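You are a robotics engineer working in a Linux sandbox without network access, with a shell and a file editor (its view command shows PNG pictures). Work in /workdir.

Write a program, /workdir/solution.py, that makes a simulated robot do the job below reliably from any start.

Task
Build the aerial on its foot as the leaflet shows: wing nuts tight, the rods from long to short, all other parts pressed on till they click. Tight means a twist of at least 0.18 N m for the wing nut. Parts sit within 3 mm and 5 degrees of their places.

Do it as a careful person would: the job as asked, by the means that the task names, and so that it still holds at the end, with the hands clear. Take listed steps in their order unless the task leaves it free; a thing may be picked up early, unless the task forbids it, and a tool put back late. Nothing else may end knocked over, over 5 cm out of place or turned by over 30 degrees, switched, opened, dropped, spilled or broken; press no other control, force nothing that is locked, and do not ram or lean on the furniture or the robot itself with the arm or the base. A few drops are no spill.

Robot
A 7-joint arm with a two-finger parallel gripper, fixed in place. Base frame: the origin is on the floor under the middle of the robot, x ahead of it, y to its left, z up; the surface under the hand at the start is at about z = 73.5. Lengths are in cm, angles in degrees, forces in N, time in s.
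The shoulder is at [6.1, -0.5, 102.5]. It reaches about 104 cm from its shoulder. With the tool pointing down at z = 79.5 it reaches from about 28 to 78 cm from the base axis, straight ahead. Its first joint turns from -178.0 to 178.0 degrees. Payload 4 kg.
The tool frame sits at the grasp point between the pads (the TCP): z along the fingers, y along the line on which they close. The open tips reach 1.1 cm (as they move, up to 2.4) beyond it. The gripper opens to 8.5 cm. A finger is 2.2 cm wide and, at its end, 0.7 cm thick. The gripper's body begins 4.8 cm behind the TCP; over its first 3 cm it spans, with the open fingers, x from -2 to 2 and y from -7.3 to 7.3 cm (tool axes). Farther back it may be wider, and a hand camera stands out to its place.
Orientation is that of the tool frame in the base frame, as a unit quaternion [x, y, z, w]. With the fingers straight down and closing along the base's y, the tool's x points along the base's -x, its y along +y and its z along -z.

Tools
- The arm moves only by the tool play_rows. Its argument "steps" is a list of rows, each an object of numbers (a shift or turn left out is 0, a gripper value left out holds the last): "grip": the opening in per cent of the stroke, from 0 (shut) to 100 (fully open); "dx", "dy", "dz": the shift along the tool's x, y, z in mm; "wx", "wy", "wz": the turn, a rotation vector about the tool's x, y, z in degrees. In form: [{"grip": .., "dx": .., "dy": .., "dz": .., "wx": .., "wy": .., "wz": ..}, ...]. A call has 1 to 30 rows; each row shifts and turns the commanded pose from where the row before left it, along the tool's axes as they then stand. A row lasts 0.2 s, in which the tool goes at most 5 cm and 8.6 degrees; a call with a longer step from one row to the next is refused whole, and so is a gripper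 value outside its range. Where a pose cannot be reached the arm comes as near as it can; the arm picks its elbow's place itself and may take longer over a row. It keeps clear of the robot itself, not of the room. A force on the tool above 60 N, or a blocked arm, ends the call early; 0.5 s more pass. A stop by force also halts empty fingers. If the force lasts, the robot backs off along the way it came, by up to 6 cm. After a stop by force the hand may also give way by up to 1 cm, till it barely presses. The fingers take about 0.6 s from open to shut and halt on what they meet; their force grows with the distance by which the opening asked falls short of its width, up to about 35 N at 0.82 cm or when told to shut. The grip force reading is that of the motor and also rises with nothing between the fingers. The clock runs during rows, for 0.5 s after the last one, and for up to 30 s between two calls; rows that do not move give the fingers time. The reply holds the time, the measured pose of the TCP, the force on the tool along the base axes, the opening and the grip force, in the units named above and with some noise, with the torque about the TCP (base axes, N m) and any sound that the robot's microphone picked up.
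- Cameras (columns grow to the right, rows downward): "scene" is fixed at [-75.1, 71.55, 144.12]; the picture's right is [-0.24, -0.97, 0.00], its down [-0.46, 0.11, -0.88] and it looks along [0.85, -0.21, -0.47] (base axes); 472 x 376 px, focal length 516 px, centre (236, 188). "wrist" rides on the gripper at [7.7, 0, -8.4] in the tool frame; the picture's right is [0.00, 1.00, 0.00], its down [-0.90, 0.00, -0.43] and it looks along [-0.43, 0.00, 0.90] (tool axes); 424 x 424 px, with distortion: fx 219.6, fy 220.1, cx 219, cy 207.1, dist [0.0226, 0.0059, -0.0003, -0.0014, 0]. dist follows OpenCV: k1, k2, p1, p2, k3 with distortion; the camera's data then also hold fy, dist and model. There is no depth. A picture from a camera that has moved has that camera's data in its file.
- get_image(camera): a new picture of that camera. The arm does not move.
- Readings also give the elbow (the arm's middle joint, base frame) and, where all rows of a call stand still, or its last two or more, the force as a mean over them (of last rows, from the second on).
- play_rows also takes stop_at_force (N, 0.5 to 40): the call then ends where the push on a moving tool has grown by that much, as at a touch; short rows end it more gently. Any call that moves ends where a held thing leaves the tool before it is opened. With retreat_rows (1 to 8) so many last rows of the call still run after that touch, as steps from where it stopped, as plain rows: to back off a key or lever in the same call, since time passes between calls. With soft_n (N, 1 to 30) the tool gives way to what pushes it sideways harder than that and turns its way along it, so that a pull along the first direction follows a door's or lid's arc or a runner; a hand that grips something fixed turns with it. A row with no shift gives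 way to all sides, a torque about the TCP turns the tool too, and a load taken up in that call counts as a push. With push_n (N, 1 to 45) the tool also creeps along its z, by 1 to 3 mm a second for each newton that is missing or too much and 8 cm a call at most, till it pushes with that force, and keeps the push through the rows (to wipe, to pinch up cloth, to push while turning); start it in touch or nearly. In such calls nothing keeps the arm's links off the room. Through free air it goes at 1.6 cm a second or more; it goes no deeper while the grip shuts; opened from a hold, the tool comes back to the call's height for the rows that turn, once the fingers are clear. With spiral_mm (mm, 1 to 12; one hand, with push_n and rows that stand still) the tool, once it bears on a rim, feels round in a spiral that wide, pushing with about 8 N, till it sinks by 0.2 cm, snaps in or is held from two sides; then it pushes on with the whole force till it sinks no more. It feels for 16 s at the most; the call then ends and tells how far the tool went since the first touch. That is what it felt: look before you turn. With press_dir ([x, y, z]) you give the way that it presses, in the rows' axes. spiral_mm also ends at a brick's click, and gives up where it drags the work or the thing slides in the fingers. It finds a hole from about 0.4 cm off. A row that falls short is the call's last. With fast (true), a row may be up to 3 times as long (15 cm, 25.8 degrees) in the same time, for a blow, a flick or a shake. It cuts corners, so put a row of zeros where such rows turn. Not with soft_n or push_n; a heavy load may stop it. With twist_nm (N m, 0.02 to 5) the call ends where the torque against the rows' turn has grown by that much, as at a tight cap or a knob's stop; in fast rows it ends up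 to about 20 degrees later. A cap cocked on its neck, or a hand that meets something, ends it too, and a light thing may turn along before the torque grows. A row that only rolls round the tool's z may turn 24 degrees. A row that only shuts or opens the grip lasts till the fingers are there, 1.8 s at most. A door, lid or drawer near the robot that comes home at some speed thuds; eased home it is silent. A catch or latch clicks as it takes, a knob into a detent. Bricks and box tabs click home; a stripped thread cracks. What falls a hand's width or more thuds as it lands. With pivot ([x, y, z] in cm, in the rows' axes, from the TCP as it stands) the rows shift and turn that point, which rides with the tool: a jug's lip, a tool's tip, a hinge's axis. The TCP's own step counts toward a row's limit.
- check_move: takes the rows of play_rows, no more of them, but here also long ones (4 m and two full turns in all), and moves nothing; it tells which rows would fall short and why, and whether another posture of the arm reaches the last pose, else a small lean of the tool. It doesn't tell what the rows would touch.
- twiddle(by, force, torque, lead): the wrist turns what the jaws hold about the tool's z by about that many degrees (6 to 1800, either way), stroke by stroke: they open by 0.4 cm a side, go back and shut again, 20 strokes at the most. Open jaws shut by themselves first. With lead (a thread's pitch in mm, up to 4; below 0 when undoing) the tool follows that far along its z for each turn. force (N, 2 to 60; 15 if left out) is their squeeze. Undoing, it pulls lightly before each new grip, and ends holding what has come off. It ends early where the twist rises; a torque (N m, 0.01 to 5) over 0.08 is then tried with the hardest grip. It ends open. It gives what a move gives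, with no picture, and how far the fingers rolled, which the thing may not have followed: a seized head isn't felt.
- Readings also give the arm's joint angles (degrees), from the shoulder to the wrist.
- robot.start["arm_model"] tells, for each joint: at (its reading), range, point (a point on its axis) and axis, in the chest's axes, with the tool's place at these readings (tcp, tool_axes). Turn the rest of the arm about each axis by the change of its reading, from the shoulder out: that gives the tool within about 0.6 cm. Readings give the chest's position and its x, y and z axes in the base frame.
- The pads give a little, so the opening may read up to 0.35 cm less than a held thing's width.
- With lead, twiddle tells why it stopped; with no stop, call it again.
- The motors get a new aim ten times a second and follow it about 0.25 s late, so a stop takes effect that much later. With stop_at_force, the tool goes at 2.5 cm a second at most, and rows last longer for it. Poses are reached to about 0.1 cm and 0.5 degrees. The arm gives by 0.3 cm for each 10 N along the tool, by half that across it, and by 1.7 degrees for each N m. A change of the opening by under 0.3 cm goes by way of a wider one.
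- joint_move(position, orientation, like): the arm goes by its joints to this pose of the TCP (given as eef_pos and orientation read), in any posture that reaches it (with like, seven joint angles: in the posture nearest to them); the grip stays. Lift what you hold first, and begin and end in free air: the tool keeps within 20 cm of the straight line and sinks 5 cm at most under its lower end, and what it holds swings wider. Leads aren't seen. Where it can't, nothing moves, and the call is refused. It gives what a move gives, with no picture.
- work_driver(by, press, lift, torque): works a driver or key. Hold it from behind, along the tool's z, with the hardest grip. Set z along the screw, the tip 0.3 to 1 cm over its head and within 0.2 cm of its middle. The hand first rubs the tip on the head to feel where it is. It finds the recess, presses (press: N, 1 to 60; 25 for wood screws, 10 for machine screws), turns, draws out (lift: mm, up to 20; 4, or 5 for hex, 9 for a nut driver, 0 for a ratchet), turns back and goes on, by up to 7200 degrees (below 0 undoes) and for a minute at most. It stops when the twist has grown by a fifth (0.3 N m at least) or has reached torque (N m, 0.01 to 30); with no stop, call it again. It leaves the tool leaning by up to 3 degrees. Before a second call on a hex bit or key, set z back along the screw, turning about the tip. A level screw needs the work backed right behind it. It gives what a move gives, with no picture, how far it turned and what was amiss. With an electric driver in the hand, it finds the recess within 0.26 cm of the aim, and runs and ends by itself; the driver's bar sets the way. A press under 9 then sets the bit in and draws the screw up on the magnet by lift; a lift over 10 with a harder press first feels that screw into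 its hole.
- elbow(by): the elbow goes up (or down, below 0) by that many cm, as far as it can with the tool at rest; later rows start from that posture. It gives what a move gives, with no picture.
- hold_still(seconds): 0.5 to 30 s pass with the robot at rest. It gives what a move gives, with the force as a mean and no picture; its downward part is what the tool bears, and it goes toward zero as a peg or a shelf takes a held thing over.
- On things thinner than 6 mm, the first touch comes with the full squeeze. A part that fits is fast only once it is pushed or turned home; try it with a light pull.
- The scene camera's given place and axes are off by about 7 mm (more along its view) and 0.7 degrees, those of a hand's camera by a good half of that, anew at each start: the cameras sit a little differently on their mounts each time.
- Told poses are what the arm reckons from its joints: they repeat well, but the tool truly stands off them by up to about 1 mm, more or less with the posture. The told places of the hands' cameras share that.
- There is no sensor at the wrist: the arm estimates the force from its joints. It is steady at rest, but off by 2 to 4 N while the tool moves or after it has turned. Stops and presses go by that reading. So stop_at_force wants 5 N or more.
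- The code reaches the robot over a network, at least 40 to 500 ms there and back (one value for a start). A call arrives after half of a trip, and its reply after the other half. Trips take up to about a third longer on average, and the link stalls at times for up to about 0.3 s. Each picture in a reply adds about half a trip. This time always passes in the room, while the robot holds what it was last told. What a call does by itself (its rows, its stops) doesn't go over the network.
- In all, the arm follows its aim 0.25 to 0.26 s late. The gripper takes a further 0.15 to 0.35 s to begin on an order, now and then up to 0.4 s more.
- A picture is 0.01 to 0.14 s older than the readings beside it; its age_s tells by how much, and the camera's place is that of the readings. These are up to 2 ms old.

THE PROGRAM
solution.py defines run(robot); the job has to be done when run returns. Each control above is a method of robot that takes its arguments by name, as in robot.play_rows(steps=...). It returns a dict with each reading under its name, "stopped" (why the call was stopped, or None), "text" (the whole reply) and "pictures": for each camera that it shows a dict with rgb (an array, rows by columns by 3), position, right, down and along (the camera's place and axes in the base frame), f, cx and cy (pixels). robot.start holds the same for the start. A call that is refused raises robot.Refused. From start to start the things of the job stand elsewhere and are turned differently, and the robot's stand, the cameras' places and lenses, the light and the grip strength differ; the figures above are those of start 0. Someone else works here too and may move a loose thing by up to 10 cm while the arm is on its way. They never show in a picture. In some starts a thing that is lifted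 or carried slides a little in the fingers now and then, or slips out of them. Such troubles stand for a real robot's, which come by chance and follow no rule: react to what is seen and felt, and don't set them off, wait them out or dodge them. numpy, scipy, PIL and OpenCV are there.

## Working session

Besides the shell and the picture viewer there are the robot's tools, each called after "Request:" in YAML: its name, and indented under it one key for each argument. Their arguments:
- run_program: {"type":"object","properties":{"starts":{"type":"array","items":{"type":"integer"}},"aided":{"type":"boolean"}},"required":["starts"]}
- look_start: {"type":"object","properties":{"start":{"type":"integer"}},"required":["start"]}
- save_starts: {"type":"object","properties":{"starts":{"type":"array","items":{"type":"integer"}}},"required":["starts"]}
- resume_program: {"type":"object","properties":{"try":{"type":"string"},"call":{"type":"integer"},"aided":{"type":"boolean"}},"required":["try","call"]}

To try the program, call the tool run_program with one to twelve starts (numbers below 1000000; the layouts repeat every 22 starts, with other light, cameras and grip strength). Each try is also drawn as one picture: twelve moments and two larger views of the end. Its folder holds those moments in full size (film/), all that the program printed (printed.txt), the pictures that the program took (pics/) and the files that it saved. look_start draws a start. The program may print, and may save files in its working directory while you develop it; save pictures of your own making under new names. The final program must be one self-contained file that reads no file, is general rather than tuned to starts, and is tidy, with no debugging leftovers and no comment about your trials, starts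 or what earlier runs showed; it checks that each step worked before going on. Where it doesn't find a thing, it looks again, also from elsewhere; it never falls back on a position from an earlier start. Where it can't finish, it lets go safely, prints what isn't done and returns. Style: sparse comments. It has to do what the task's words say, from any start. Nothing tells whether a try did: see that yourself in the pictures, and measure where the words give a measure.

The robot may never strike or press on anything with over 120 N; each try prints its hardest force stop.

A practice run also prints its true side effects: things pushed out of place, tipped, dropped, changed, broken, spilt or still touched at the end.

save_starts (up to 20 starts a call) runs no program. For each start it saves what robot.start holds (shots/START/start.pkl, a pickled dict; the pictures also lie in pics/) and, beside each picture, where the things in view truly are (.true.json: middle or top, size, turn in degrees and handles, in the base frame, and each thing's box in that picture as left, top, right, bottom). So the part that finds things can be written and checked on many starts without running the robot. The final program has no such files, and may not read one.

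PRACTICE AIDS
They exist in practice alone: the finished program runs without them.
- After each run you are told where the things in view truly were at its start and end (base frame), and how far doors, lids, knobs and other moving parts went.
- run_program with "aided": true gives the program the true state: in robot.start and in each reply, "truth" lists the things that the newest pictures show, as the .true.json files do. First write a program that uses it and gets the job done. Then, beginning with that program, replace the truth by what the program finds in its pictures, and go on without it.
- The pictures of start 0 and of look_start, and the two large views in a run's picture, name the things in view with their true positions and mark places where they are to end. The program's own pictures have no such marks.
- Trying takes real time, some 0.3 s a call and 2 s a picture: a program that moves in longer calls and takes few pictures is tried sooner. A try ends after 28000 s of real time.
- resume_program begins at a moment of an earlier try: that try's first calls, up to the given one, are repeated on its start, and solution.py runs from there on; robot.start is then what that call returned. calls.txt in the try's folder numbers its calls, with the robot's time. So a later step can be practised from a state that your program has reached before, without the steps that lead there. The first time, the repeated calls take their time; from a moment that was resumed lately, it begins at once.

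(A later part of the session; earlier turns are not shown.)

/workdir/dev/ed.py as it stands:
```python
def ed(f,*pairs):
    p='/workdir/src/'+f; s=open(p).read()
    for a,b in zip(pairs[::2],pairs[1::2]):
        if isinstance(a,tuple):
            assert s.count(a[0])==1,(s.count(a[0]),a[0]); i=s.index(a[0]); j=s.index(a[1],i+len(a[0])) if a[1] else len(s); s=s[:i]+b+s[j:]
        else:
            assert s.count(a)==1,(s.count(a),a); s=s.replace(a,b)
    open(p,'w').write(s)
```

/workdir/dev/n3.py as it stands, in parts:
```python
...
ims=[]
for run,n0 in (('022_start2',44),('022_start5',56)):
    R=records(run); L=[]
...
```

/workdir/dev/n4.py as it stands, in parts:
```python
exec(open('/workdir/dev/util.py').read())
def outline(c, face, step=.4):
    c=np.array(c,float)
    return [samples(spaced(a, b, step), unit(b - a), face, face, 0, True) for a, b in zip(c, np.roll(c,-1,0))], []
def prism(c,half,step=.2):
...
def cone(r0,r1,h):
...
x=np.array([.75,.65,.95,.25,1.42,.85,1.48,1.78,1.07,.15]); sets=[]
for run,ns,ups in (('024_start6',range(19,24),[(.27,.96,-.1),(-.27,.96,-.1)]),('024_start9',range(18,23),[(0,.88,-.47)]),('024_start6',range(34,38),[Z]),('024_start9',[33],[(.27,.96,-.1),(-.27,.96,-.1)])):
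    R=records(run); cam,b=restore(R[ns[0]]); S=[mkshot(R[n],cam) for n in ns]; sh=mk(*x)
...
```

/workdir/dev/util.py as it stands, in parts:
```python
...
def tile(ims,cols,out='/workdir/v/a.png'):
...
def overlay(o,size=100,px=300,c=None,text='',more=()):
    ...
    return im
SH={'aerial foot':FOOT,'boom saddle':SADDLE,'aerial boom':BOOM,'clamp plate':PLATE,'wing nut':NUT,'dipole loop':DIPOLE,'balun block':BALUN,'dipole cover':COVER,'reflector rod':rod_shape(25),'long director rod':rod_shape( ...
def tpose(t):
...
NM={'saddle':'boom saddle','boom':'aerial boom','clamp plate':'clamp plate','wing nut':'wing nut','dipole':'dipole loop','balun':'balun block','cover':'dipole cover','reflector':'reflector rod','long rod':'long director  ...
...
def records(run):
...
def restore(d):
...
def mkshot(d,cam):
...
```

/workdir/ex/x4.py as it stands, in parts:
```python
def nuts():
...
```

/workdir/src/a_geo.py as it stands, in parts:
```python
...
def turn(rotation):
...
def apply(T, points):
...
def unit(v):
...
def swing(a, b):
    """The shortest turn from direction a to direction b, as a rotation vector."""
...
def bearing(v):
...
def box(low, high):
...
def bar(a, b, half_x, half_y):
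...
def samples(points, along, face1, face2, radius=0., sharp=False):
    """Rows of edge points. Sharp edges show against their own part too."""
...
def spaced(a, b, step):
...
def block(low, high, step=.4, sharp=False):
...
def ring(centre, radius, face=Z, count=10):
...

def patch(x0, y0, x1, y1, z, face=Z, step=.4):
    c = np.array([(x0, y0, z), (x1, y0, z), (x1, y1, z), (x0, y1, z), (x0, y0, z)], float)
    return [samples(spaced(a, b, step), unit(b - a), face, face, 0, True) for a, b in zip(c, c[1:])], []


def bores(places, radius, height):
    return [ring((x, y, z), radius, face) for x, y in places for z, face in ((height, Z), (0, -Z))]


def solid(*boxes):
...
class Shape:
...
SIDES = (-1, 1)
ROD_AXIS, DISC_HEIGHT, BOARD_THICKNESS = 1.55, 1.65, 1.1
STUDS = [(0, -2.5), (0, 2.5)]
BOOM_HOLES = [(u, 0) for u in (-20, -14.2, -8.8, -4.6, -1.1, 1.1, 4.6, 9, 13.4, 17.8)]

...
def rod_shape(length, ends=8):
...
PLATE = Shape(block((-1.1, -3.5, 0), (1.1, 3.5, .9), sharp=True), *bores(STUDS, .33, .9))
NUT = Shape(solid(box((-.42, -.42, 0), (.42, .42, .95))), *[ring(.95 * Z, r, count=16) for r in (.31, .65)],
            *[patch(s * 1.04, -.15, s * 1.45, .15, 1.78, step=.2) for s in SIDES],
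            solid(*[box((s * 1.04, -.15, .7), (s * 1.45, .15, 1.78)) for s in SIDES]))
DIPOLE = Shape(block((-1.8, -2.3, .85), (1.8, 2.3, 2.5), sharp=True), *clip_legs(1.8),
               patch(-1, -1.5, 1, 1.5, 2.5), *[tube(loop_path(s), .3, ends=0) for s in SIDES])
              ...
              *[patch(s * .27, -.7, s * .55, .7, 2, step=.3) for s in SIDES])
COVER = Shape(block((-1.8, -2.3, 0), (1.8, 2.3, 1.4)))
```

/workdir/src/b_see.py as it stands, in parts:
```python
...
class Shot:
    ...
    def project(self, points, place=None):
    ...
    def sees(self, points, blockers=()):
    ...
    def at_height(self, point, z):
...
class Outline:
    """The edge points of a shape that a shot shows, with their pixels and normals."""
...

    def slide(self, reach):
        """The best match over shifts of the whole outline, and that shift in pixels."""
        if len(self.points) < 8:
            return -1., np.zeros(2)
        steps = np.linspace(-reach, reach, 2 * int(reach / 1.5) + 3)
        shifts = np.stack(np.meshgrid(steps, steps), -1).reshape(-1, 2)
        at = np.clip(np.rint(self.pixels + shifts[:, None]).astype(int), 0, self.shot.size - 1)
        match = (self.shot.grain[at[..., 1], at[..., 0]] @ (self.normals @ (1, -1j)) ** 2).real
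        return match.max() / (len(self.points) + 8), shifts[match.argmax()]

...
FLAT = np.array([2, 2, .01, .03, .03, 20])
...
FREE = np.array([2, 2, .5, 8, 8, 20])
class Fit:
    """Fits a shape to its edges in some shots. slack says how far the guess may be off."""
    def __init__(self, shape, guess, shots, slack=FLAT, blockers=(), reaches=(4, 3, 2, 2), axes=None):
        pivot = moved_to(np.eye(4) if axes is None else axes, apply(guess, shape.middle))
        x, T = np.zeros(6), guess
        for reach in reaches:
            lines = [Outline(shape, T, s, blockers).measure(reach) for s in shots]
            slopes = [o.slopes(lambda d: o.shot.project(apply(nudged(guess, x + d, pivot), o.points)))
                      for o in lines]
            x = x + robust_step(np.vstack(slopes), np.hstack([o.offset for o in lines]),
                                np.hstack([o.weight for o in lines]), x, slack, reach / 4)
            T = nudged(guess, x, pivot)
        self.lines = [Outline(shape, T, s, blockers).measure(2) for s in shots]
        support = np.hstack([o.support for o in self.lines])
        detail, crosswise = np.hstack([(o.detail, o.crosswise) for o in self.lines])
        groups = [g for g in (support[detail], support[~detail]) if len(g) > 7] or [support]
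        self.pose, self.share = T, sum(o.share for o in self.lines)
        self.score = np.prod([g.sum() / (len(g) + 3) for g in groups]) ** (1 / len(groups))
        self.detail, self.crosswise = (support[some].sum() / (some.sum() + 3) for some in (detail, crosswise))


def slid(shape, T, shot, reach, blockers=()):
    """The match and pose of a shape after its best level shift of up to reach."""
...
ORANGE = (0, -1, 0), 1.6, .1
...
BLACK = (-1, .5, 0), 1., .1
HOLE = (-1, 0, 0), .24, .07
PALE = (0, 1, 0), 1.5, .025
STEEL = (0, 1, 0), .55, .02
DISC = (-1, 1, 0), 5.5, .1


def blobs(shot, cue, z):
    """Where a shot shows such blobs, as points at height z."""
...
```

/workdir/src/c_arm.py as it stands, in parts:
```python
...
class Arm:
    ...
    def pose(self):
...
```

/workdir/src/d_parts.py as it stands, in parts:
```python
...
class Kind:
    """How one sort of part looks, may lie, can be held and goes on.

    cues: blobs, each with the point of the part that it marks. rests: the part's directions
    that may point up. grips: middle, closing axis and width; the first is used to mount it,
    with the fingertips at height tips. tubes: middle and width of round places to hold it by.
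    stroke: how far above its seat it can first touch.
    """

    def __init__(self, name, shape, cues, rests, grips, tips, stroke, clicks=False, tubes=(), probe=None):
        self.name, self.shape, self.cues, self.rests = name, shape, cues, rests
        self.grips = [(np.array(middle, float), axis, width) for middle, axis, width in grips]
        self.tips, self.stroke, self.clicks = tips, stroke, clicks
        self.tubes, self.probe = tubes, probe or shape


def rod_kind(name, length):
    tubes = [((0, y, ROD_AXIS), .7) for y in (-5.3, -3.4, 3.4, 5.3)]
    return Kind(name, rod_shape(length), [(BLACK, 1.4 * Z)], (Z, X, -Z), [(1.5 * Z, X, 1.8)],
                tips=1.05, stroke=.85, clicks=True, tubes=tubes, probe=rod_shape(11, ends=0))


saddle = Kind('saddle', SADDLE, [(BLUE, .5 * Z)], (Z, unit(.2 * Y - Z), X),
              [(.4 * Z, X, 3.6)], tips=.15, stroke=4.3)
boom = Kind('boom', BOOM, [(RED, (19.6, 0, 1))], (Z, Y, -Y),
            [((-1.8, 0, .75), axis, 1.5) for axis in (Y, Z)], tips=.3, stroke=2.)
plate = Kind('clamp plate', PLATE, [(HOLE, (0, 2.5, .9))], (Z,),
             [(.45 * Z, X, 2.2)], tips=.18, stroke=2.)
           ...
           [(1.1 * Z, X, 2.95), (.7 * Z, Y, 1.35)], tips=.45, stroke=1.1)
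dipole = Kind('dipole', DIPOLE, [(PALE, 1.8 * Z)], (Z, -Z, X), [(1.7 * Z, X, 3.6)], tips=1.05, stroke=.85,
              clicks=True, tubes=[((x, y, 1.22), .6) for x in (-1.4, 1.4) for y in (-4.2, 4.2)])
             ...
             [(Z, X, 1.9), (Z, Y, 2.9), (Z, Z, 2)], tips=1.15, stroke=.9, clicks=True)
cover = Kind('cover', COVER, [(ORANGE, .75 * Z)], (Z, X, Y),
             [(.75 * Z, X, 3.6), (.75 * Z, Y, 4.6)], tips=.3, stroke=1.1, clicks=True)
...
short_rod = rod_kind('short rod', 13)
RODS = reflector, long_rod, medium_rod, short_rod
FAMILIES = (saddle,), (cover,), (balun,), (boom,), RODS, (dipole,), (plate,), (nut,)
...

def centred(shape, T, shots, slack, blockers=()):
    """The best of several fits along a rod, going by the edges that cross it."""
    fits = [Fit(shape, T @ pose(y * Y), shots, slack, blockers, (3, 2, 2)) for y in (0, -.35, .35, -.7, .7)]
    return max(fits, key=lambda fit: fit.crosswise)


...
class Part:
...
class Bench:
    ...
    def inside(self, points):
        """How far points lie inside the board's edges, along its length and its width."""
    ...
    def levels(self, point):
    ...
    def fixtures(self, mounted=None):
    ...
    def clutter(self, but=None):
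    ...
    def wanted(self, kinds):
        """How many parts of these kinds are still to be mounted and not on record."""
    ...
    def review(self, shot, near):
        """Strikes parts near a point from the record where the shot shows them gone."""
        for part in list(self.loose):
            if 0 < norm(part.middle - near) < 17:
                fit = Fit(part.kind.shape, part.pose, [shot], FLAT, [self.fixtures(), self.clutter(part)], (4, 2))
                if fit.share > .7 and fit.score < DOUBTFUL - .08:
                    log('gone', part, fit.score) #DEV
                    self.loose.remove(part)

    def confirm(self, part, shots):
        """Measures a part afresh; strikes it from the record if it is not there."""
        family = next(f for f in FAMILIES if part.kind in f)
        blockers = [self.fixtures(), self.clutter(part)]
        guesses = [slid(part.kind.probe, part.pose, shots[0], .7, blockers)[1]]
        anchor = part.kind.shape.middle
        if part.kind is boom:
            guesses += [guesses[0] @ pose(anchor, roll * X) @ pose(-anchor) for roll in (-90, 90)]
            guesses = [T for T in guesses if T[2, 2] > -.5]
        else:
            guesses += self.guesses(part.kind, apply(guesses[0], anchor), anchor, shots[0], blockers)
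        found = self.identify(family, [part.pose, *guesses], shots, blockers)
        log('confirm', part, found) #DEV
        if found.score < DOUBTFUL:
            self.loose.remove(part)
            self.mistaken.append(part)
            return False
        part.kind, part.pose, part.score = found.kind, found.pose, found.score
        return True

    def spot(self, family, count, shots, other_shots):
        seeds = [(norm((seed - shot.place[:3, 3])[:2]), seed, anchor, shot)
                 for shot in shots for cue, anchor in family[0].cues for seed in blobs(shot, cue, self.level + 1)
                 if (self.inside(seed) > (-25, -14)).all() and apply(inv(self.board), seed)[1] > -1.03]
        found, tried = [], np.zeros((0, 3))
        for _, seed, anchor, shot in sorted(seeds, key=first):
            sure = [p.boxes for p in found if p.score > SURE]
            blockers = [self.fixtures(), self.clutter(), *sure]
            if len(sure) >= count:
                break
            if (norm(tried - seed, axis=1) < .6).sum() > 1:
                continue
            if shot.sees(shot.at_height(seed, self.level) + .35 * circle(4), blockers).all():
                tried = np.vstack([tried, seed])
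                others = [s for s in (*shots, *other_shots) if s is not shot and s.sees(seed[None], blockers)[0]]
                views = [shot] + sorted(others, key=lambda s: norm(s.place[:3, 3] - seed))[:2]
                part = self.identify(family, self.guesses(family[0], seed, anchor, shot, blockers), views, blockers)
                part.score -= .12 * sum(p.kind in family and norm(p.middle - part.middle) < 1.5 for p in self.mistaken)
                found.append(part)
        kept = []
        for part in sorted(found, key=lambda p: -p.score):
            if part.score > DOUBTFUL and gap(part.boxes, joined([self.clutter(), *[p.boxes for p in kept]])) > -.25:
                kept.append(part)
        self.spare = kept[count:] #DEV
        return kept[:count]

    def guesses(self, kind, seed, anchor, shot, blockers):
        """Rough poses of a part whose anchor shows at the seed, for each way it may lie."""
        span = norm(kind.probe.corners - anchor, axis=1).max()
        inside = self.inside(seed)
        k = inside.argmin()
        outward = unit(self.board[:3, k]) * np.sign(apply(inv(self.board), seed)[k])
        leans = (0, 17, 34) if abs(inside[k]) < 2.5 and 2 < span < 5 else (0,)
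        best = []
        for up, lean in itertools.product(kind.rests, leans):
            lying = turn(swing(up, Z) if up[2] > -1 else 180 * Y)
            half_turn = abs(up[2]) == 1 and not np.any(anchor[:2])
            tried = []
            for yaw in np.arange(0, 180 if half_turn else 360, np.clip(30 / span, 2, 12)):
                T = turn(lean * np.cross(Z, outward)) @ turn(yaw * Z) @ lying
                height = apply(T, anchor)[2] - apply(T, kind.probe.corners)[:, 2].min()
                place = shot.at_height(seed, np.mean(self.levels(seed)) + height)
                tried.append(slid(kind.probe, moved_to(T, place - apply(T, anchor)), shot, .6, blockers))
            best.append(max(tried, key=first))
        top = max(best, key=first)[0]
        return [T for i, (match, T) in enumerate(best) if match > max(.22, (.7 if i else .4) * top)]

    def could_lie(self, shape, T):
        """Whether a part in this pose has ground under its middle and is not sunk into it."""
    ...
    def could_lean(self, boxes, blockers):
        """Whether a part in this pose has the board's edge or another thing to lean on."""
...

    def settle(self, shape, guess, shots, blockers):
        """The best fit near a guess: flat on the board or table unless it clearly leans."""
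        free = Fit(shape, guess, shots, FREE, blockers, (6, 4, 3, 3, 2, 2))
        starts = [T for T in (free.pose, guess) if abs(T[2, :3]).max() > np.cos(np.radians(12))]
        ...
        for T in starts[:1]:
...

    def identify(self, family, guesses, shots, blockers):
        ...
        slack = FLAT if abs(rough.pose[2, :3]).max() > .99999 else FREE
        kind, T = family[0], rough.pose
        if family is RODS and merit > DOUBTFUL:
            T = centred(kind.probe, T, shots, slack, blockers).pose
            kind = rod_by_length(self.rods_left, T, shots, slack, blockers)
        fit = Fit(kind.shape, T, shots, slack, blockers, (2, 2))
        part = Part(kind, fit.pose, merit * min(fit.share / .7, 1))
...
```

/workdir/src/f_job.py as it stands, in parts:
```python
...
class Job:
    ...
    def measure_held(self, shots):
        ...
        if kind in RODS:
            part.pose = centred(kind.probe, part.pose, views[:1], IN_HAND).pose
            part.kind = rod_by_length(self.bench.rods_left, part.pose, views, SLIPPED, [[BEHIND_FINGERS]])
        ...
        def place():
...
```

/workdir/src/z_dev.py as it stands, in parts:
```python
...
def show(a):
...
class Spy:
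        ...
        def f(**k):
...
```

```bash
cd /workdir && cat > dev/n5.py <<'EOF'
exec(open('/workdir/dev/util.py').read())
ims=[]
for run,lo in (('022_start5',56),('022_start2',44),('024_start6',18),('024_start9',17)):
    R=records(run); k=0
    for n in range(lo,len(R)):
        cam,b=restore(R[n]); T=[t for t in R[n]['truth'] if t['name']=='wing nut' and t['tilt']>30]
        if not T: continue
        s=mkshot(R[n],cam)
        for t in T:
            c=np.array(t['centre'])
            if not s.sees(c[None],[b.fixtures()])[0] or k>=6 or norm(c-s.place[:3,3])>37: continue
            p=s.project(c); d=norm(c-s.place[:3,3]); size=int(220*6/d); q=np.clip(p.round().astype(int)-size//2,0,424-size)
            im=cv2.resize(s.rgb[q[1]:q[1]+size,q[0]:q[0]+size,::-1].clip(0,255).astype(np.uint8),(200,200),interpolation=cv2.INTER_CUBIC)
            cv2.putText(im,'%s #%d d%.0f t%d'%(run[2:3]+run[-1],n,d,t['tilt']),(3,14),0,.45,(0,255,255),1); ims.append(im); k+=1
tile(ims,6)
EOF
python3 dev/n5.py
```

```text
(no output)
```

View /workdir/v/a.png

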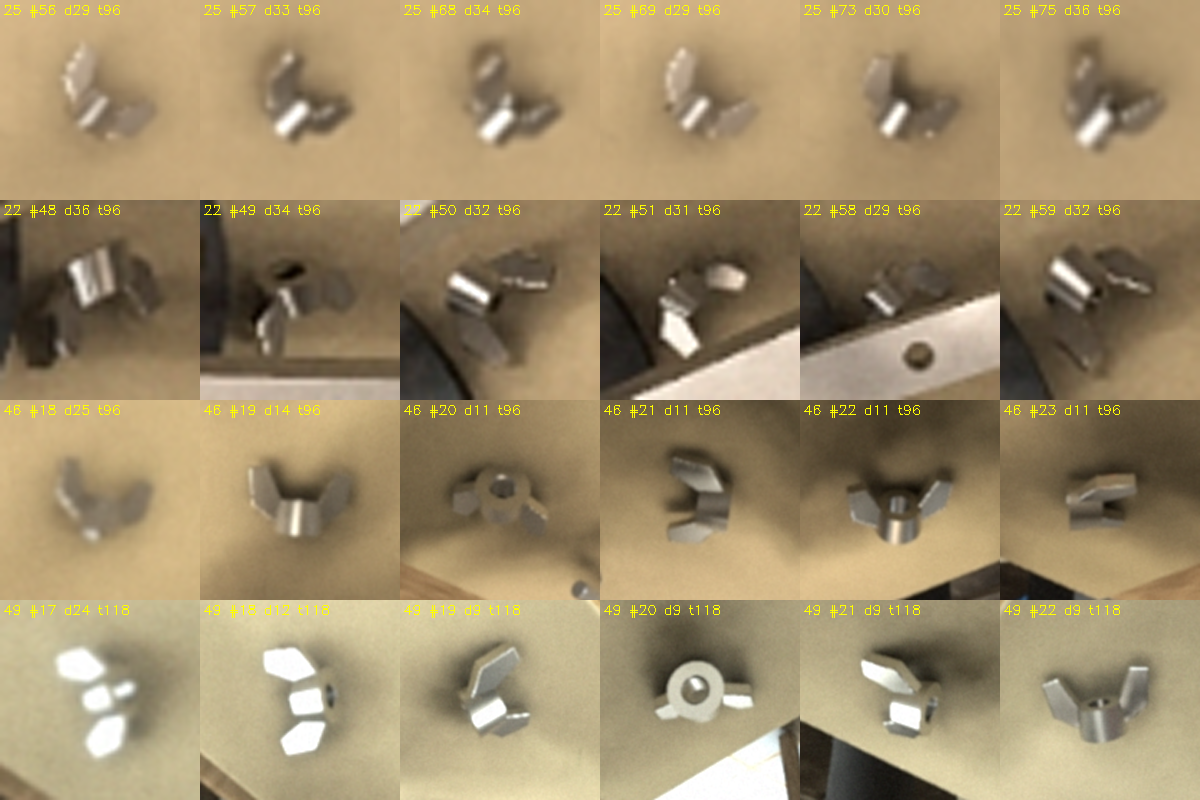

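```bash
cd /workdir && cat > dev/n6.py <<'EOF'
exec(open('/workdir/dev/util.py').read())
src=open('/workdir/dev/n4.py').read(); exec(src[src.index('def outline'):src.index('def mk')])
W=[(.72,.21),(1.42,.69),(1.48,1.74),(.99,1.74),(.61,.91)]
def marks(c,face,step=.2):
    c=np.array(c,float)
    return [samples(spaced(a, b, step), unit(b - a), face, face, 0, True) for a, b in zip(c, c[1:])], []
hub=solid(*[turn(a*Z)@box((-.44,-.44,0),(.44,.44,.92)) for a in (0,45)])
ws=solid(*[bar((s*.85,0,.65),(s*1.3,0,1.6),.2,.14) for s in SIDES])
M={'full':Shape(hub,cone(.75,.63,.92),*[prism([(s*x,z) for x,z in W],.15) for s in SIDES],ws),
   'wings':Shape(hub,*[prism([(s*x,z) for x,z in W],.15) for s in SIDES],ws),
   'w+ends':Shape(hub,(cone(.75,.63,.92)[0][-2:],[]),*[prism([(s*x,z) for x,z in W],.15) for s in SIDES],ws),
   'faces':Shape(hub,*[marks([(s*x,f*.15,z) for x,z in W],f*Y) for s in SIDES for f in SIDES],ws)}
_i=Outline.__init__
def ini(s,*a):
    _i(s,*a)
    if SH_: s.shiny=np.ones(len(s.points),bool)
Outline.__init__=ini
UP=[unit(np.array(u)) for u in [(.24,.965,-.11),(-.24,.965,-.11),(0,.89,-.45)]]
cases=[('022_start5',[56,57,68,73,75]),('022_start2',[48,49,50,51,59]),('024_start6',[18,19,21,22]),('024_start9',[17,18,19,22,32,33])]
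D=[]
for run,ns in cases:
    R=records(run)
    for n in ns:
        cam,b=restore(R[n]); s=mkshot(R[n],cam); t=min((t for t in s.truth if t['name']=='wing nut' and t['tilt']>30),key=lambda t:norm(s.place[:3,3]-t['centre'])); D.append((s,b,np.array(t['centre'])))
ims=[]
for name,sh in M.items():
  for SH_ in (0,1):
    out=[]
    for s,b,c in D:
        G=[slid(sh,pose(c,a*Z)@turn(swing(u,Z))@pose(-.85*Z),s,.4,[b.fixtures()]) for a in range(0,360,12) for u in UP]
        g=max(G,key=first); f=Fit(sh,g[1],[s],FLAT,[b.fixtures()],reaches=(3,2,2)); out.append((g[0],f.score,bearing(f.pose[:3,2])))
        if name=='w+ends' and SH_: ims.append(overlay(f.lines[0],int(220*6/norm(c-s.place[:3,3])),200))
    o=np.array(out); print(name,SH_,o.mean(0)[:2],(o[:,1]*100).round().astype(int),'\n      ',o[:,2].round().astype(int))
tile(ims,5)
EOF
python3 dev/n6.py
```

```text
full 0 [0.306 0.352] [23 45 46  8 43 43 40 46 35 31 41 27 34 34 28 23 49 20 50 37] 
       [ -43  -21  -22  -16  -27 -108 -103 -118 -107 -110   -2   -2   -5   -8 -170 -173 -171 -172 -145 -143]
full 1 [0.306 0.331] [27 28 30  8 29 41 34 46 37 34 33 28 44 34 26 30 36 17 59 41] 
       [ -42  -37  -36  -21  -34 -116 -105 -115 -107 -112    4   -2   -4   -8 -171 -173 -172 -172 -144 -143]
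wings 0 [0.381 0.54 ] [55 51 52 52 50 45 43 60 68 62 48 53 41 48 67 66 39 48 64 68] 
       [ -16  -19  -20  -16  -20 -107 -103 -118 -106 -104   -1   -1   -7   -8 -171 -170 -168 -173 -144 -143]
wings 1 [0.381 0.523] [56 37 32 46 43 45 36 61 74 52 37 61 49 56 62 61 39 52 71 77] 
       [ -19  -17  -25  -24  -20 -106 -102 -113 -107 -108   -1   -2   -3   -7 -171 -171 -169 -172 -143 -143]
w+ends 0 [0.333 0.469] [45 46 46 43 44 43 39 52 62 55 42 49 34 42 54 50 49 47 51 45] 
       [ -16  -20  -23  -16  -21 -107 -104 -118 -108 -104   -2   -1   -4   -8 -170 -172 -171 -172 -145 -149]
w+ends 1 [0.333 0.447] [44 36 33 39 36 47 34 51 67 42 34 55 46 45 51 50 35 42 58 49] 
       [ -18  -20  -33  -22  -20 -106 -105 -113 -107 -110    3   -2   -4   -7 -171 -172 -172 -172 -143 -149]
faces 0 [0.383 0.595] [55 47 50 51 51 51 49 65 68 54 53 53 72 65 64 70 61 63 68 79] 
       [ -21  -13  -12  -13  -13 -106 -107 -116 -108 -111   -2   -2   -4   -1 -172 -172 -171 -172 -144 -142]
faces 1 [0.383 0.53 ] [51 34 37 42 37 49 40 60 73 50 45 58 68 58 49 57 58 65 59 71] 
       [ -24   -7  -22  -24  -21 -108 -119 -113 -107 -111   -3   -2   -3   -1 -173 -172 -172 -171 -145 -143]
```

View /workdir/v/a.png

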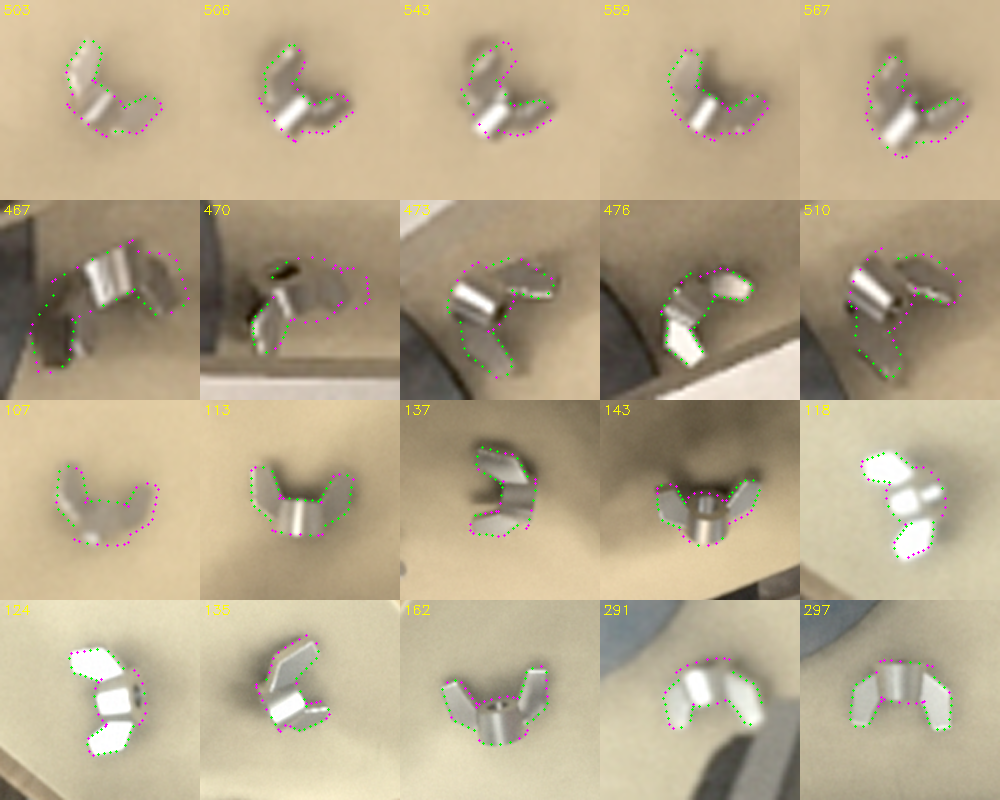

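```bash
cd /workdir && cp -r src src_bak_a && python3 dev/t6.py 014_start2 014_start3 014_start11 014_start13 > /tmp/t6_before.txt; cat > /tmp/e.py <<'EOF'
exec(open('/workdir/dev/ed.py').read())
ed('a_geo.py',
('def patch(','def bores'),'''def marks(path, face, step):
    path = np.array(path, float)
    return [samples(spaced(a, b, step), unit(b - a), face, face, 0, True) for a, b in zip(path, path[1:])], []


def patch(x0, y0, x1, y1, z, face=Z, step=.4):
    return marks([(x0, y0, z), (x1, y0, z), (x1, y1, z), (x0, y1, z), (x0, y0, z)], face, step)


''',
"BOOM_HOLES = ","WING = (.72, .21), (1.42, .69), (1.48, 1.76), (.99, 1.76), (.61, .91)\nBOOM_HOLES = ",
('NUT = Shape','DIPOLE = '),'''NUT = Shape(solid(box((-.42, -.42, 0), (.42, .42, .95)), box((-.2, -.73, 0), (.2, .73, .1))),
            *[ring(.95 * Z, r, count=16) for r in (.31, .65)],
            *[patch(s * 1.04, -.15, s * 1.45, .15, 1.78, step=.2) for s in SIDES],
            *[marks([(s * x, f * .15, z) for x, z in WING], f * Y, .22) for s in SIDES for f in SIDES],
            solid(*[box((s * 1.04, -.15, .7), (s * 1.45, .15, 1.78)) for s in SIDES]))
''',
"COVER = Shape(block((-1.8, -2.3, 0), (1.8, 2.3, 1.4)))","COVER = Shape(block((-1.8, -2.3, 0), (1.8, 2.3, 1.4)), patch(-1.05, -1.55, 1.05, 1.55, 0, -Z))")
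ed('b_see.py',
('        self.detail, self.crosswise = (support','\n\n\ndef slid'),'''        self.crosswise = support[crosswise].sum() / (crosswise.sum() + 3)
        # For choosing between ways to lie: marks that show count in favour, marks that are missing against.
        self.rank = groups[-1].sum() / (len(groups[-1]) + 3) + .5 * (support[detail] - .25).sum() / (detail.sum() + 8)''',
"STEEL = (0, 1, 0), .55, .02\n","STEEL = (0, 1, 0), .55, .02\nGREY = (0, 1, 0), 1.2, .008\n")
ed('d_parts.py',
"        self.tubes, self.probe = tubes, probe or shape\n","        self.tubes, self.probe = tubes, probe or shape\n        self.ups = np.unique([up * (s, s, 1) for up in rests for s in SIDES], axis=0)\n",
"[(.4 * Z, X, 3.6)]","[(.4 * Z, X, 3.6), (.4 * Z, Y, 7)]",
("plate = Kind","dipole = Kind"),'''plate = Kind('clamp plate', PLATE, [(HOLE, (0, 2.5, .9)), (GREY, .45 * Z)], (Z, X),
             [(.45 * Z, X, 2.2), (.45 * Z, Y, 7), (.45 * Z, Z, .9)], tips=.18, stroke=2.)
nut = Kind('wing nut', NUT, [(HOLE, Z), (STEEL, Z), (GREY, Z)],
           unit(np.array([Z, (.24, .965, -.11), (-.24, .965, -.11), (0, .89, -.45)])),
           [(1.5 * Z, X, 2.95), (.7 * Z, Y, 1.35), (.85 * Z, Z, 1.7)], tips=.45, stroke=1.1)
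''',
"[(ORANGE, .75 * Z)], (Z, X, Y)","[(ORANGE, .75 * Z)], (Z, X, Y, -Z)",
('    def settle(','        kind, T = family[0], rough.pose'),'''    def settle(self, kind, guess, shots, blockers):
        """The best fit near a guess, resting on level ground unless it clearly leans, and how odd it is."""
        shape = kind.probe
        free = Fit(shape, guess, shots, FREE, blockers, (6, 4, 3, 3, 2, 2))
        starts = [T for T in (free.pose, guess) if max(kind.ups @ T[2, :3]) > np.cos(np.radians(12))]
        fits = [(free, .04 if self.could_lean(free.pose @ shape.solids, blockers) else .3)]
        for T in starts[:1]:
            middle = apply(T, shape.middle)
            level = T @ turn(swing(max(kind.ups, key=T[2, :3].dot), T[2, :3]))
            level = pose(middle - apply(level, shape.middle)) @ level
            for z in self.levels(middle):
                drop = z - apply(level, shape.corners)[:, 2].min()
                place = shots[0].at_height(middle, middle[2] + drop)
                flat = Fit(shape, pose(place - middle) @ level, shots, FLAT, blockers, (3, 2, 2))
                fits.append((flat, 0 if self.could_lie(shape, flat.pose) else .15))
        fit, oddness = max(fits, key=lambda f: f[0].score - f[1])
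        return fit, oddness + .03 * (fit.pose[2, 2] < .7)

    def identify(self, family, guesses, shots, blockers):
        """The part of a family that explains the shots best, with a score from 0 to 1."""
        if not guesses:
            return Part(family[0], np.eye(4), 0)
        settled = [self.settle(family[0], T, shots, blockers) for T in guesses]
        rough, oddness = max(settled, key=lambda s: s[0].rank - s[1])
        merit, slack = rough.score - oddness, rough.slack
''')
ed('b_see.py',"self.pose, self.share = T, sum(o.share for o in self.lines)","self.pose, self.slack, self.share = T, slack, sum(o.share for o in self.lines)")
EOF
python3 /tmp/e.py; python3 dev/t6.py 014_start2 014_start3 014_start11 014_start13 > /tmp/t6_after.txt; cat /tmp/t6_before.txt; echo; cat /tmp/t6_after.txt; cat dev/r1.py
```

```text
014_start2 7.4s 15 sadd 0.86, cove 0.78, balu 0.85, boom 0.91, shor 0.71, medi 0.71, medi 0.71, refl 0.70, long 0.69, shor 0.69, long 0.69, dipo 0.71, clam 0.84, wing 0.80, wing 0.76 
    BAD (shor 0.44)
014_start3 11.1s 14 sadd 0.82, cove 0.85, balu 0.85, boom 0.87, shor 0.70, medi 0.69, shor 0.67, refl 0.63 t4/0, medi 0.56, long 0.54, dipo 0.74, clam 0.79, wing 0.77, wing 0.57 
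    BAD long 0.46 t173/0
014_start11 6.1s 15 sadd 0.82, cove 0.84, balu 0.66, boom 0.85, medi 0.71, shor 0.70, long 0.68, refl 0.66, shor 0.65, medi 0.63, long 0.62, dipo 0.74, clam 0.74, wing 0.66, wing 0.65 
    BAD 
014_start13 9.1s 15 sadd 0.75, cove 0.80, balu 0.82, boom 0.77 t19/0, medi 0.71, shor 0.68, refl 0.63, long 0.58, shor 0.57, medi 0.56, long 0.53 t0/174, dipo 0.74, clam 0.75, wing 0.73, wing 0.57 
    BAD 

014_start2 13.4s 14 sadd 0.86, cove 0.78, balu 0.85, boom 0.91, shor 0.71, medi 0.71, medi 0.71, refl 0.70, long 0.69, shor 0.69, long 0.69, dipo 0.71, wing 0.80, wing 0.65 
    BAD (shor 0.44), clam 0.62 t81/0, (wing 0.40), (wing 0.40) t96/0, (wing 0.40), (wing 0.38) t117/0, (wing 0.37) t117/0, (wing 0.37) t96/0
014_start3 33.7s 14 sadd 0.82, cove 0.85, balu 0.85, boom 0.87, shor 0.70, medi 0.69, shor 0.67, refl 0.63 t4/0, medi 0.56, long 0.54, dipo 0.74, clam 0.79, wing 0.70, wing 0.57 
    BAD long 0.46 t173/0, (wing 0.43) t117/0, (wing 0.37) t96/0
014_start11 10.3s 15 sadd 0.82, cove 0.84, balu 0.66, boom 0.85, medi 0.71, shor 0.70, long 0.68, refl 0.66, shor 0.65, medi 0.63, long 0.62, dipo 0.74, clam 0.74, wing 0.66, wing 0.65 
    BAD 
014_start13 20.9s 15 sadd 0.75, cove 0.80, balu 0.82, boom 0.77 t19/0, medi 0.71, shor 0.68, refl 0.63, long 0.58, shor 0.57, medi 0.56, long 0.53 t0/174, dipo 0.74, clam 0.75, wing 0.54, wing 0.51 
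    BAD (clam 0.54) t81/0, (wing 0.36) t96/0
exec(open('/workdir/dev/util.py').read())
import re
def confirms(run):
    R=records(run); seq=[]
    for l in open(f'/workdir/runs/{run}/log.txt'):
        m=re.search(r'#(\d+) confirm <(.{3,6}?) [\d.]+ \((.*?),(.*?)\)',l)
        if m:
            n=int(m.group(1)); seq=[n]+seq if seq and seq[0]==n-1 else [n]
            cam,b=restore(R[n]); p=min(b.loose,key=lambda p:norm(p.middle[:2]-[float(m.group(3)),float(m.group(4))]))
            yield n,b,p,[mkshot(R[i],cam) for i in seq[:3]],l
if __name__=='__main__':
  for run in sys.argv[1:]:
    out=''; t0=time.time(); c=0
    for n,b,p,S,l in confirms(run):
        if p.kind not in RODS: continue
        c+=1; ok=b.confirm(p,S); mid=apply(p.pose,1.1*Z)
        t=min((t for t in S[0].truth if 'rod' in t['name']),key=lambda t:norm(mid-t['centre']),default=None)
        e=norm(mid-t['centre']) if t else 99
        if not ok: out+=' #%d gone(%.1f)'%(n,e)
        elif t['name']!=NM[p.kind.name] or e>.2: out+=' #%d %s->%s e%.2f t%d/%d v%d;'%(n,t['name'][0],p.kind.name[0],e,t['tilt'],angle(p.pose[:3,2],Z),len(S))
    print(run,c,'%.1fs'%((time.time()-t0)/max(c,1)),out)
```

```bash
cd /workdir && cat > /tmp/e.py <<'EOF'
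exec(open('/workdir/dev/ed.py').read())
ed('a_geo.py',
('NUT = Shape','DIPOLE = '),'''NUT_BODY = solid(box((-.42, -.42, 0), (.42, .42, .95)), box((-.2, -.73, 0), (.2, .73, .1)),
                 *[box((s * 1.04, -.15, .7), (s * 1.45, .15, 1.78)) for s in SIDES])
NUT = Shape(NUT_BODY, *[ring(.95 * Z, r, count=16) for r in (.31, .65)],
            *[patch(s * 1.04, -.15, s * 1.45, .15, 1.78, step=.2) for s in SIDES],
            *[marks([(s * x, f * .15, z) for x, z in WING], SQUARELY * f * Y, .22) for s in SIDES for f in SIDES])
''',
"WING = (.72","SQUARELY = .4  # Marks whose face is given this short count only when seen fairly squarely.\nWING = (.72")
ed('d_parts.py',
('        seeds = [(norm','                 if (self.inside(seed)'),'''        seeds = [(norm((seed - shot.place[:3, 3])[:2]) + 100 * (cue is GREY), seed, anchor, shot)
                 for shot in shots for cue, anchor in family[0].cues for seed in blobs(shot, cue, self.level + 1)
''')
EOF
python3 /tmp/e.py; python3 dev/t6.py 014_start2 014_start3 014_start11 014_start13 | sed 's/sadd.*dipo/../'
cat > dev/n7.py <<'EOF'
exec(open('/workdir/dev/util.py').read())
for run,ns,k in [('022_start5',range(56,76),nut),('022_start2',range(44,60),nut),('024_start6',[18,19,20,21,22,23],nut),('024_start9',[17,18,19,20,21,22,32,33],nut),('024_start9',range(24,30),cover)]:
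    R=records(run); S=[]; print(run); out=''
    for n in ns:
        cam,b=restore(R[n]); s=mkshot(R[n],cam); b.loose=[p for p in b.loose if p.kind is not k or run[:3]=='022']; b.leaflet=b.leaflet[:1]; b.carried=[]; t0=time.time()
        P=b.spot((k,),max(b.wanted((k,)),1),[s],S[-7:]); S.append(s)
        vis=any(t['name']==NM[k.name] and t['tilt']>30 and s.sees(np.array([t['centre']]),[b.fixtures()])[0] for t in s.truth)
        if vis or P: out+=' #%d%s %.0fs %s'%(n,'v'*vis,time.time()-t0,' '.join(show(p)[7:] for p in P))
    print(re.sub(r' \(.*?\)','',out) if (re:=__import__('re')) else '')
EOF
python3 dev/n7.py
```

```text
014_start2 11.4s 14 .. 0.71, wing 0.80, wing 0.76 
    BAD (shor 0.44), clam 0.62 t81/0, (wing 0.48), (wing 0.46) t116/0, (wing 0.45) t117/0, (wing 0.41), (wing 0.40) t96/0, (wing 0.39) t96/0, (wing 0.38) t117/0, (wing 0.38) t117/0, (wing 0.37) t95/0, (wing 0.36) t96/0
014_start3 29.2s 14 .. 0.74, clam 0.79, wing 0.77, wing 0.57 
    BAD long 0.46 t173/0, (wing 0.45) t117/0, (wing 0.45) t117/0, (wing 0.43) t117/0, (wing 0.43) t96/0, (wing 0.42) t96/0, (wing 0.40) t118/0, (wing 0.39) t96/0, (wing 0.39) t117/0, (wing 0.38) t96/0, (wing 0.38) t96/0, (wing 0.38) t96/0, (wing 0.37) t96/0
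014_start11 8.9s 15 .. 0.74, clam 0.74, wing 0.66, wing 0.65 
    BAD 
014_start13 17.1s 15 .. 0.74, clam 0.75, wing 0.73, wing 0.57 
    BAD (clam 0.54) t81/0, (wing 0.51) t96/0, (wing 0.44) t117/0, (wing 0.39) t117/0, (wing 0.39) t96/0, (wing 0.37) t97/0
022_start5
 #56v 1s  0.52 t117 e0.07,-0.02,-0.03 y1 T96> #57v 3s  0.49 t96 e0.02,-0.02,0.10 y2 T96> #58v 1s  0.40 t117 e-44.06,14.36,-11.23 y28> #61v 2s  0.37 t96 e35.08,-4.50,-11.10 y16> #67v 1s  0.48 t117 e-43.08,13.86,-10.13 y31> #68v 2s  0.41 t96 e-1.08,-12.07,0.10 y34 T96> #69v 1s  0.56 t96 e0.04,-0.02,0.10 y1 T96> #72 2s  0.39 t117 e8.87,-23.58,-0.58 y-75 T96> #73v 2s  0.53 t96 e0.06,-0.04,0.10 y2 T96> #74 2s  0.45 t96 e35.13,-4.36,-11.10 y23> #75v 2s  0.38 t96 e35.69,-4.44,-11.09 y68>
022_start2
 #45 0s  0.54 t117 e-3.01,8.13,-1.46 y52> #46 2s  0.45 t96 e-16.78,-18.03,-1.03 y-86 T96> #48v 2s  0.52 t96 e-25.66,-3.27,-10.03 y34> #49v 2s  #50v 4s  0.58 t96 e-7.39,-25.57,0.07 y-81 T96> #51v 1s  0.61 t117 e-0.11,0.05,-0.06 y1 T96> #52 3s  0.53 t96 e-43.80,14.12,-11.13 y34> #53 3s  0.39 t117 e-15.61,42.32,-11.26 y-23> #54v 5s  0.54 t96 e-0.01,-0.02,0.07 y-1 T96> #55 4s  0.51 t96 e27.78,-12.27,-10.03 y-61> #56 2s  0.36 t117 e18.47,-49.67,-11.26 y-86> #57v 1s  0.53 t117 e-0.12,0.07,-0.06 y-0 T96> #58v 3s  0.41 t115 e-1.96,0.01,0.88 y9 T96> #59v 1s  0.52 t96 e-0.04,-0.03,0.07 y-0 T96>
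024_start6
 #18v 1s  0.50 t96 e0.04,0.07,0.10 y0 T96> #19v 2s  0.52 t96 e0.03,0.06,0.10 y0 T96>  0.38 t117 e-7.56,-3.65,-1.13 y-59 T96> #20v 0s  #21v 1s  0.53 t96 e0.09,0.06,0.10 y-0 T96> #22v 2s  0.40 t96 e-0.05,0.04,0.10 y3 T96>  0.37 t117 e-1.13,1.65,-0.03 y50 T96> #23v 1s 
024_start9
 #17v 0s  0.59 t117 e0.06,-0.06,-0.03 y-1 T118> #18v 0s  0.69 t117 e0.05,-0.05,-0.03 y0 T118> #19v 0s  0.66 t117 e0.05,-0.04,-0.03 y-0 T118> #20v 1s  #21v 2s  0.37 t96 e-1.79,-5.97,-1.00 y-40 T118> #22v 0s  0.47 t117 e0.23,-0.02,-0.03 y0 T118> #32v 1s  0.64 t96 e0.03,-0.12,0.10 y-1 T96> #33v 0s  0.70 t96 e0.05,-0.07,0.10 y-0 T96>
024_start9
 #24 0s 0.89 t0 e0.01,-0.00,0.09 y-0> #25v 0s 0.78 t180 e0.05,0.01,-0.01 y-0 T180> #26v 0s 0.75 t180 e0.05,0.01,-0.01 y-0 T180> #27v 0s 0.57 t180 e0.09,0.00,0.02 y-0 T180> #28v 0s 0.57 t1 e0.07,0.01,0.22 y-0 T180> #29v 0s 0.38 t180 e0.11,-0.04,0.03 y-0 T180>
```

```bash
cd /workdir && cat > dev/n8.py <<'EOF'
exec(open('/workdir/dev/util.py').read())
D=[]
for run,ns in [('022_start5',range(56,76)),('022_start2',range(44,60)),('024_start6',[18,19,21,22]),('024_start9',[17,18,19,21,22,32,33])]:
    R=records(run); S=[]
    for n in ns:
        cam,b=restore(R[n]); s=mkshot(R[n],cam); b.loose=[p for p in b.loose if p.kind is not nut or run[:3]=='022']; b.leaflet=b.leaflet[:1]; b.carried=[]
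        for p in b.spot((nut,),4,[s],S[-7:]):
            if p.pose[2,2]<.5: D.append((p.score,min([norm(apply(p.pose,.9*Z)-t['centre']) for t in s.truth if t['name']=='wing nut']+[9])<.5,p.pose,[(o.shot.rgb.astype(np.uint8),o.shot.place,o.shot.focal,o.shot.centre,o.shot.camera.white,o.pixels,o.points,o.support,o.normals) for o in p.fit.lines],overlay(p.fit.lines[0],int(220*7/norm(p.middle-s.place[:3,3])),160,text='%.2f %d'%(p.score,len(p.fit.lines)))))
        S.append(s)
pickle.dump(D,open('/tmp/nuts.pk','wb')); print(sum(d[1] for d in D),len(D))
tile([d[4] for d in sorted(D,key=lambda d:-d[0]) if not d[1]][:21],7)
EOF
python3 dev/n8.py
```

```text
21 57
```

View /workdir/v/a.png

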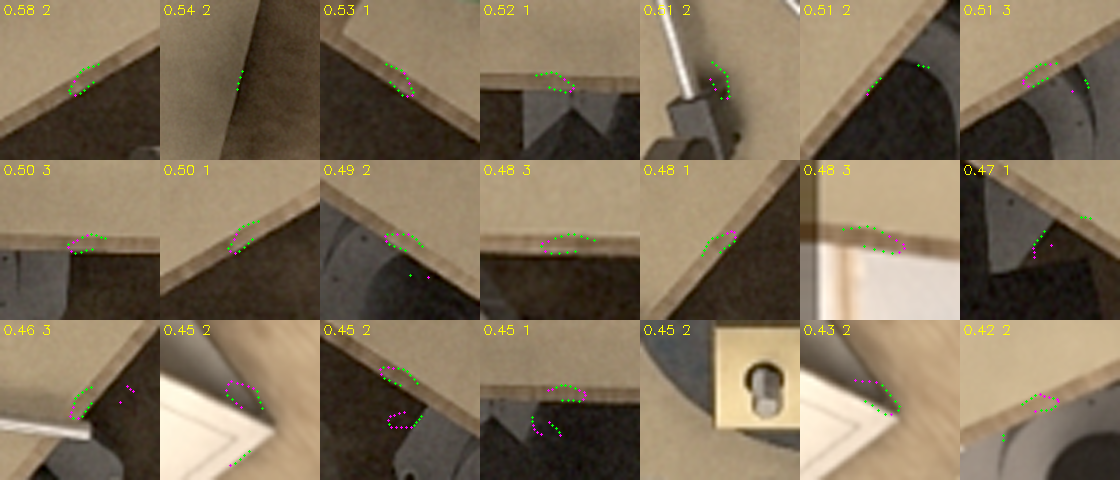

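```bash
cd /workdir && cat > /tmp/e.py <<'EOF'
exec(open('/workdir/dev/ed.py').read())
ed('a_geo.py',
''' for s in SIDES],
            *[marks([(s * x, f * .15, z) for x, z in WING], SQUARELY * f * Y, .22) for s in SIDES for f in SIDES])
''',''' for s in SIDES])
FALLEN_NUT = Shape(NUT_BODY, *[marks([(s * x, f * .15, z) for x, z in WING], f * Y, .2) for s in SIDES for f in SIDES])
''',
"SQUARELY = .4  # Marks whose face is given this short count only when seen fairly squarely.\n","")
ed('d_parts.py',
'''    stroke: how far above its seat it can first touch.
''','''    stroke: how far above its seat it can first touch. fallen: what shows of it on its side.
''',
"clicks=False, tubes=(), probe=None):","clicks=False, tubes=(), fallen=None):",
"self.tubes, self.probe = tubes, probe or shape","self.tubes, self.fallen = tubes, fallen or shape",
('''

def rod_kind(''','saddle = Kind'),'''
    def look(self, T):
        return self.shape if T[2, 2] > .7 else self.fallen


def rod_kind(name, length, ends=8):
    tubes = [((0, y, ROD_AXIS), .7) for y in (-5.3, -3.4, 3.4, 5.3)]
    return Kind(name, rod_shape(length, ends), [(BLACK, 1.4 * Z)], (Z, X, -Z), [(1.5 * Z, X, 1.8)],
                tips=1.05, stroke=.85, clicks=True, tubes=tubes)


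''',
"[(HOLE, (0, 2.5, .9)), (GREY, .45 * Z)]","[(HOLE, (0, 2.5, .9))]",
"RODS = reflector,","any_rod = rod_kind('rod', 11, ends=0)\nRODS = reflector,",
"fit = Fit(part.kind.shape, part.pose, [shot], FLAT, [self.fixtures(), self.clutter(part)], (4, 2))",
"blockers = [self.fixtures(), self.clutter(part)]\n                fit = Fit(part.kind.look(part.pose), part.pose, [shot], FLAT, blockers, (4, 2))",
"slid(part.kind.probe, part.pose,","slid(typical(family).look(part.pose), part.pose,",
"self.guesses(part.kind, apply","self.guesses(typical(family), apply",
"                part = self.identify(family, self.guesses(family[0], seed, anchor, shot, blockers), views, blockers)\n",
"                guesses = self.guesses(typical(family), seed, anchor, shot, blockers)\n                part = self.identify(family, guesses, views, blockers)\n",
"norm(kind.probe.corners - anchor","norm(kind.shape.corners - anchor",
"apply(T, kind.probe.corners)","apply(T, kind.shape.corners)",
"slid(kind.probe, moved_to","slid(kind.look(T), moved_to",
"shape = kind.probe\n","shape = kind.look(guess)\n",
"self.settle(family[0], T,","self.settle(typical(family), T,",
"centred(kind.probe, T,","centred(any_rod.shape, T,",
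"fit = Fit(kind.shape, T, shots, slack, blockers, (2, 2))","fit = Fit(kind.look(T), T, shots, slack, blockers, (2, 2))",
"def centred(","def typical(family):\n    return any_rod if family is RODS else family[0]\n\n\ndef centred(")
ed('f_job.py',"centred(kind.probe,","centred(any_rod.shape,")
EOF
python3 /tmp/e.py; python3 dev/t6.py 014_start2 014_start3 014_start11 014_start13 | sed 's/sadd.*dipo/../' & python3 dev/n7.py; wait; python3 dev/n8.py
```

```text
014_start2 9.5s 14 .. 0.71, wing 0.80, wing 0.76 
    BAD (shor 0.44), clam 0.62 t81/0, (wing 0.48), (wing 0.41)
014_start3 25.8s 14 .. 0.74, clam 0.79, wing 0.77, wing 0.57 
    BAD long 0.46 t173/0, (wing 0.47) t96/0, (wing 0.42) t96/0, (wing 0.39) t96/0, (wing 0.39) t117/0, (wing 0.37) t96/0
014_start11 8.2s 15 .. 0.74, clam 0.74, wing 0.66, wing 0.65 
    BAD 
014_start13 15.7s 15 .. 0.74, clam 0.75, wing 0.73, wing 0.57 
    BAD (clam 0.54) t81/0, (wing 0.51) t96/0, (wing 0.37) t117/0
022_start5
 #56v 0s  #57v 2s  0.40 t96 e-0.37,-0.09,0.10 y-80 T96> #58v 1s  0.42 t96 e-0.65,0.18,0.10 y6 T96> #59 1s  0.37 t95 e-0.69,-13.20,-0.44 y52 T96> #60 2s  0.41 t96 e6.12,5.50,0.10 y78 T96> #61v 2s  #67v 1s  #68v 2s  0.37 t96 e-0.78,-0.09,0.10 y-84 T96> #69v 1s  #73v 1s  #75v 2s  0.42 t96 e-0.91,-0.01,0.10 y-90 T96>
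022_start2
 #46 3s  0.45 t96 e-16.78,-18.03,-1.03 y-86 T96>  0.41 t104 e-1.60,-0.01,0.78 y76 T96> #48v 3s  0.42 t96 e-0.01,0.73,0.07 y-80 T96> #49v 3s  0.55 t96 e8.23,23.38,-11.13 y-6> #50v 4s  #51v 3s  0.45 t96 e4.28,24.21,-1.03 y-25 T96> #53 3s  0.57 t117 e-36.93,9.63,-10.16 y-16> #54v 5s  0.51 t96 e26.97,-52.81,-1.03 y-8 T96> #55 4s  0.36 t117 e19.51,-50.09,-11.26 y-15> #57v 1s  0.47 t96 e-0.11,1.20,0.07 y89 T96> #58v 3s  #59v 1s 
024_start6
 #18v 1s  #19v 1s  #20v 0s  #21v 1s  #22v 2s  0.41 t96 e-0.08,0.02,0.10 y1 T96> #23v 2s 
024_start9
 #17v 0s  #18v 0s  #19v 1s  #20v 1s  #21v 2s  #22v 0s  #32v 1s  #33v 0s 
024_start9
 #24 0s 0.89 t0 e0.01,-0.00,0.09 y-0> #25v 0s 0.78 t180 e0.05,0.01,-0.01 y-0 T180> #26v 0s 0.75 t180 e0.05,0.01,-0.01 y-0 T180> #27v 0s 0.57 t180 e0.09,0.00,0.02 y-0 T180> #28v 0s 0.57 t1 e0.07,0.01,0.22 y-0 T180> #29v 0s 0.38 t180 e0.11,-0.04,0.03 y-0 T180>
2 23
```

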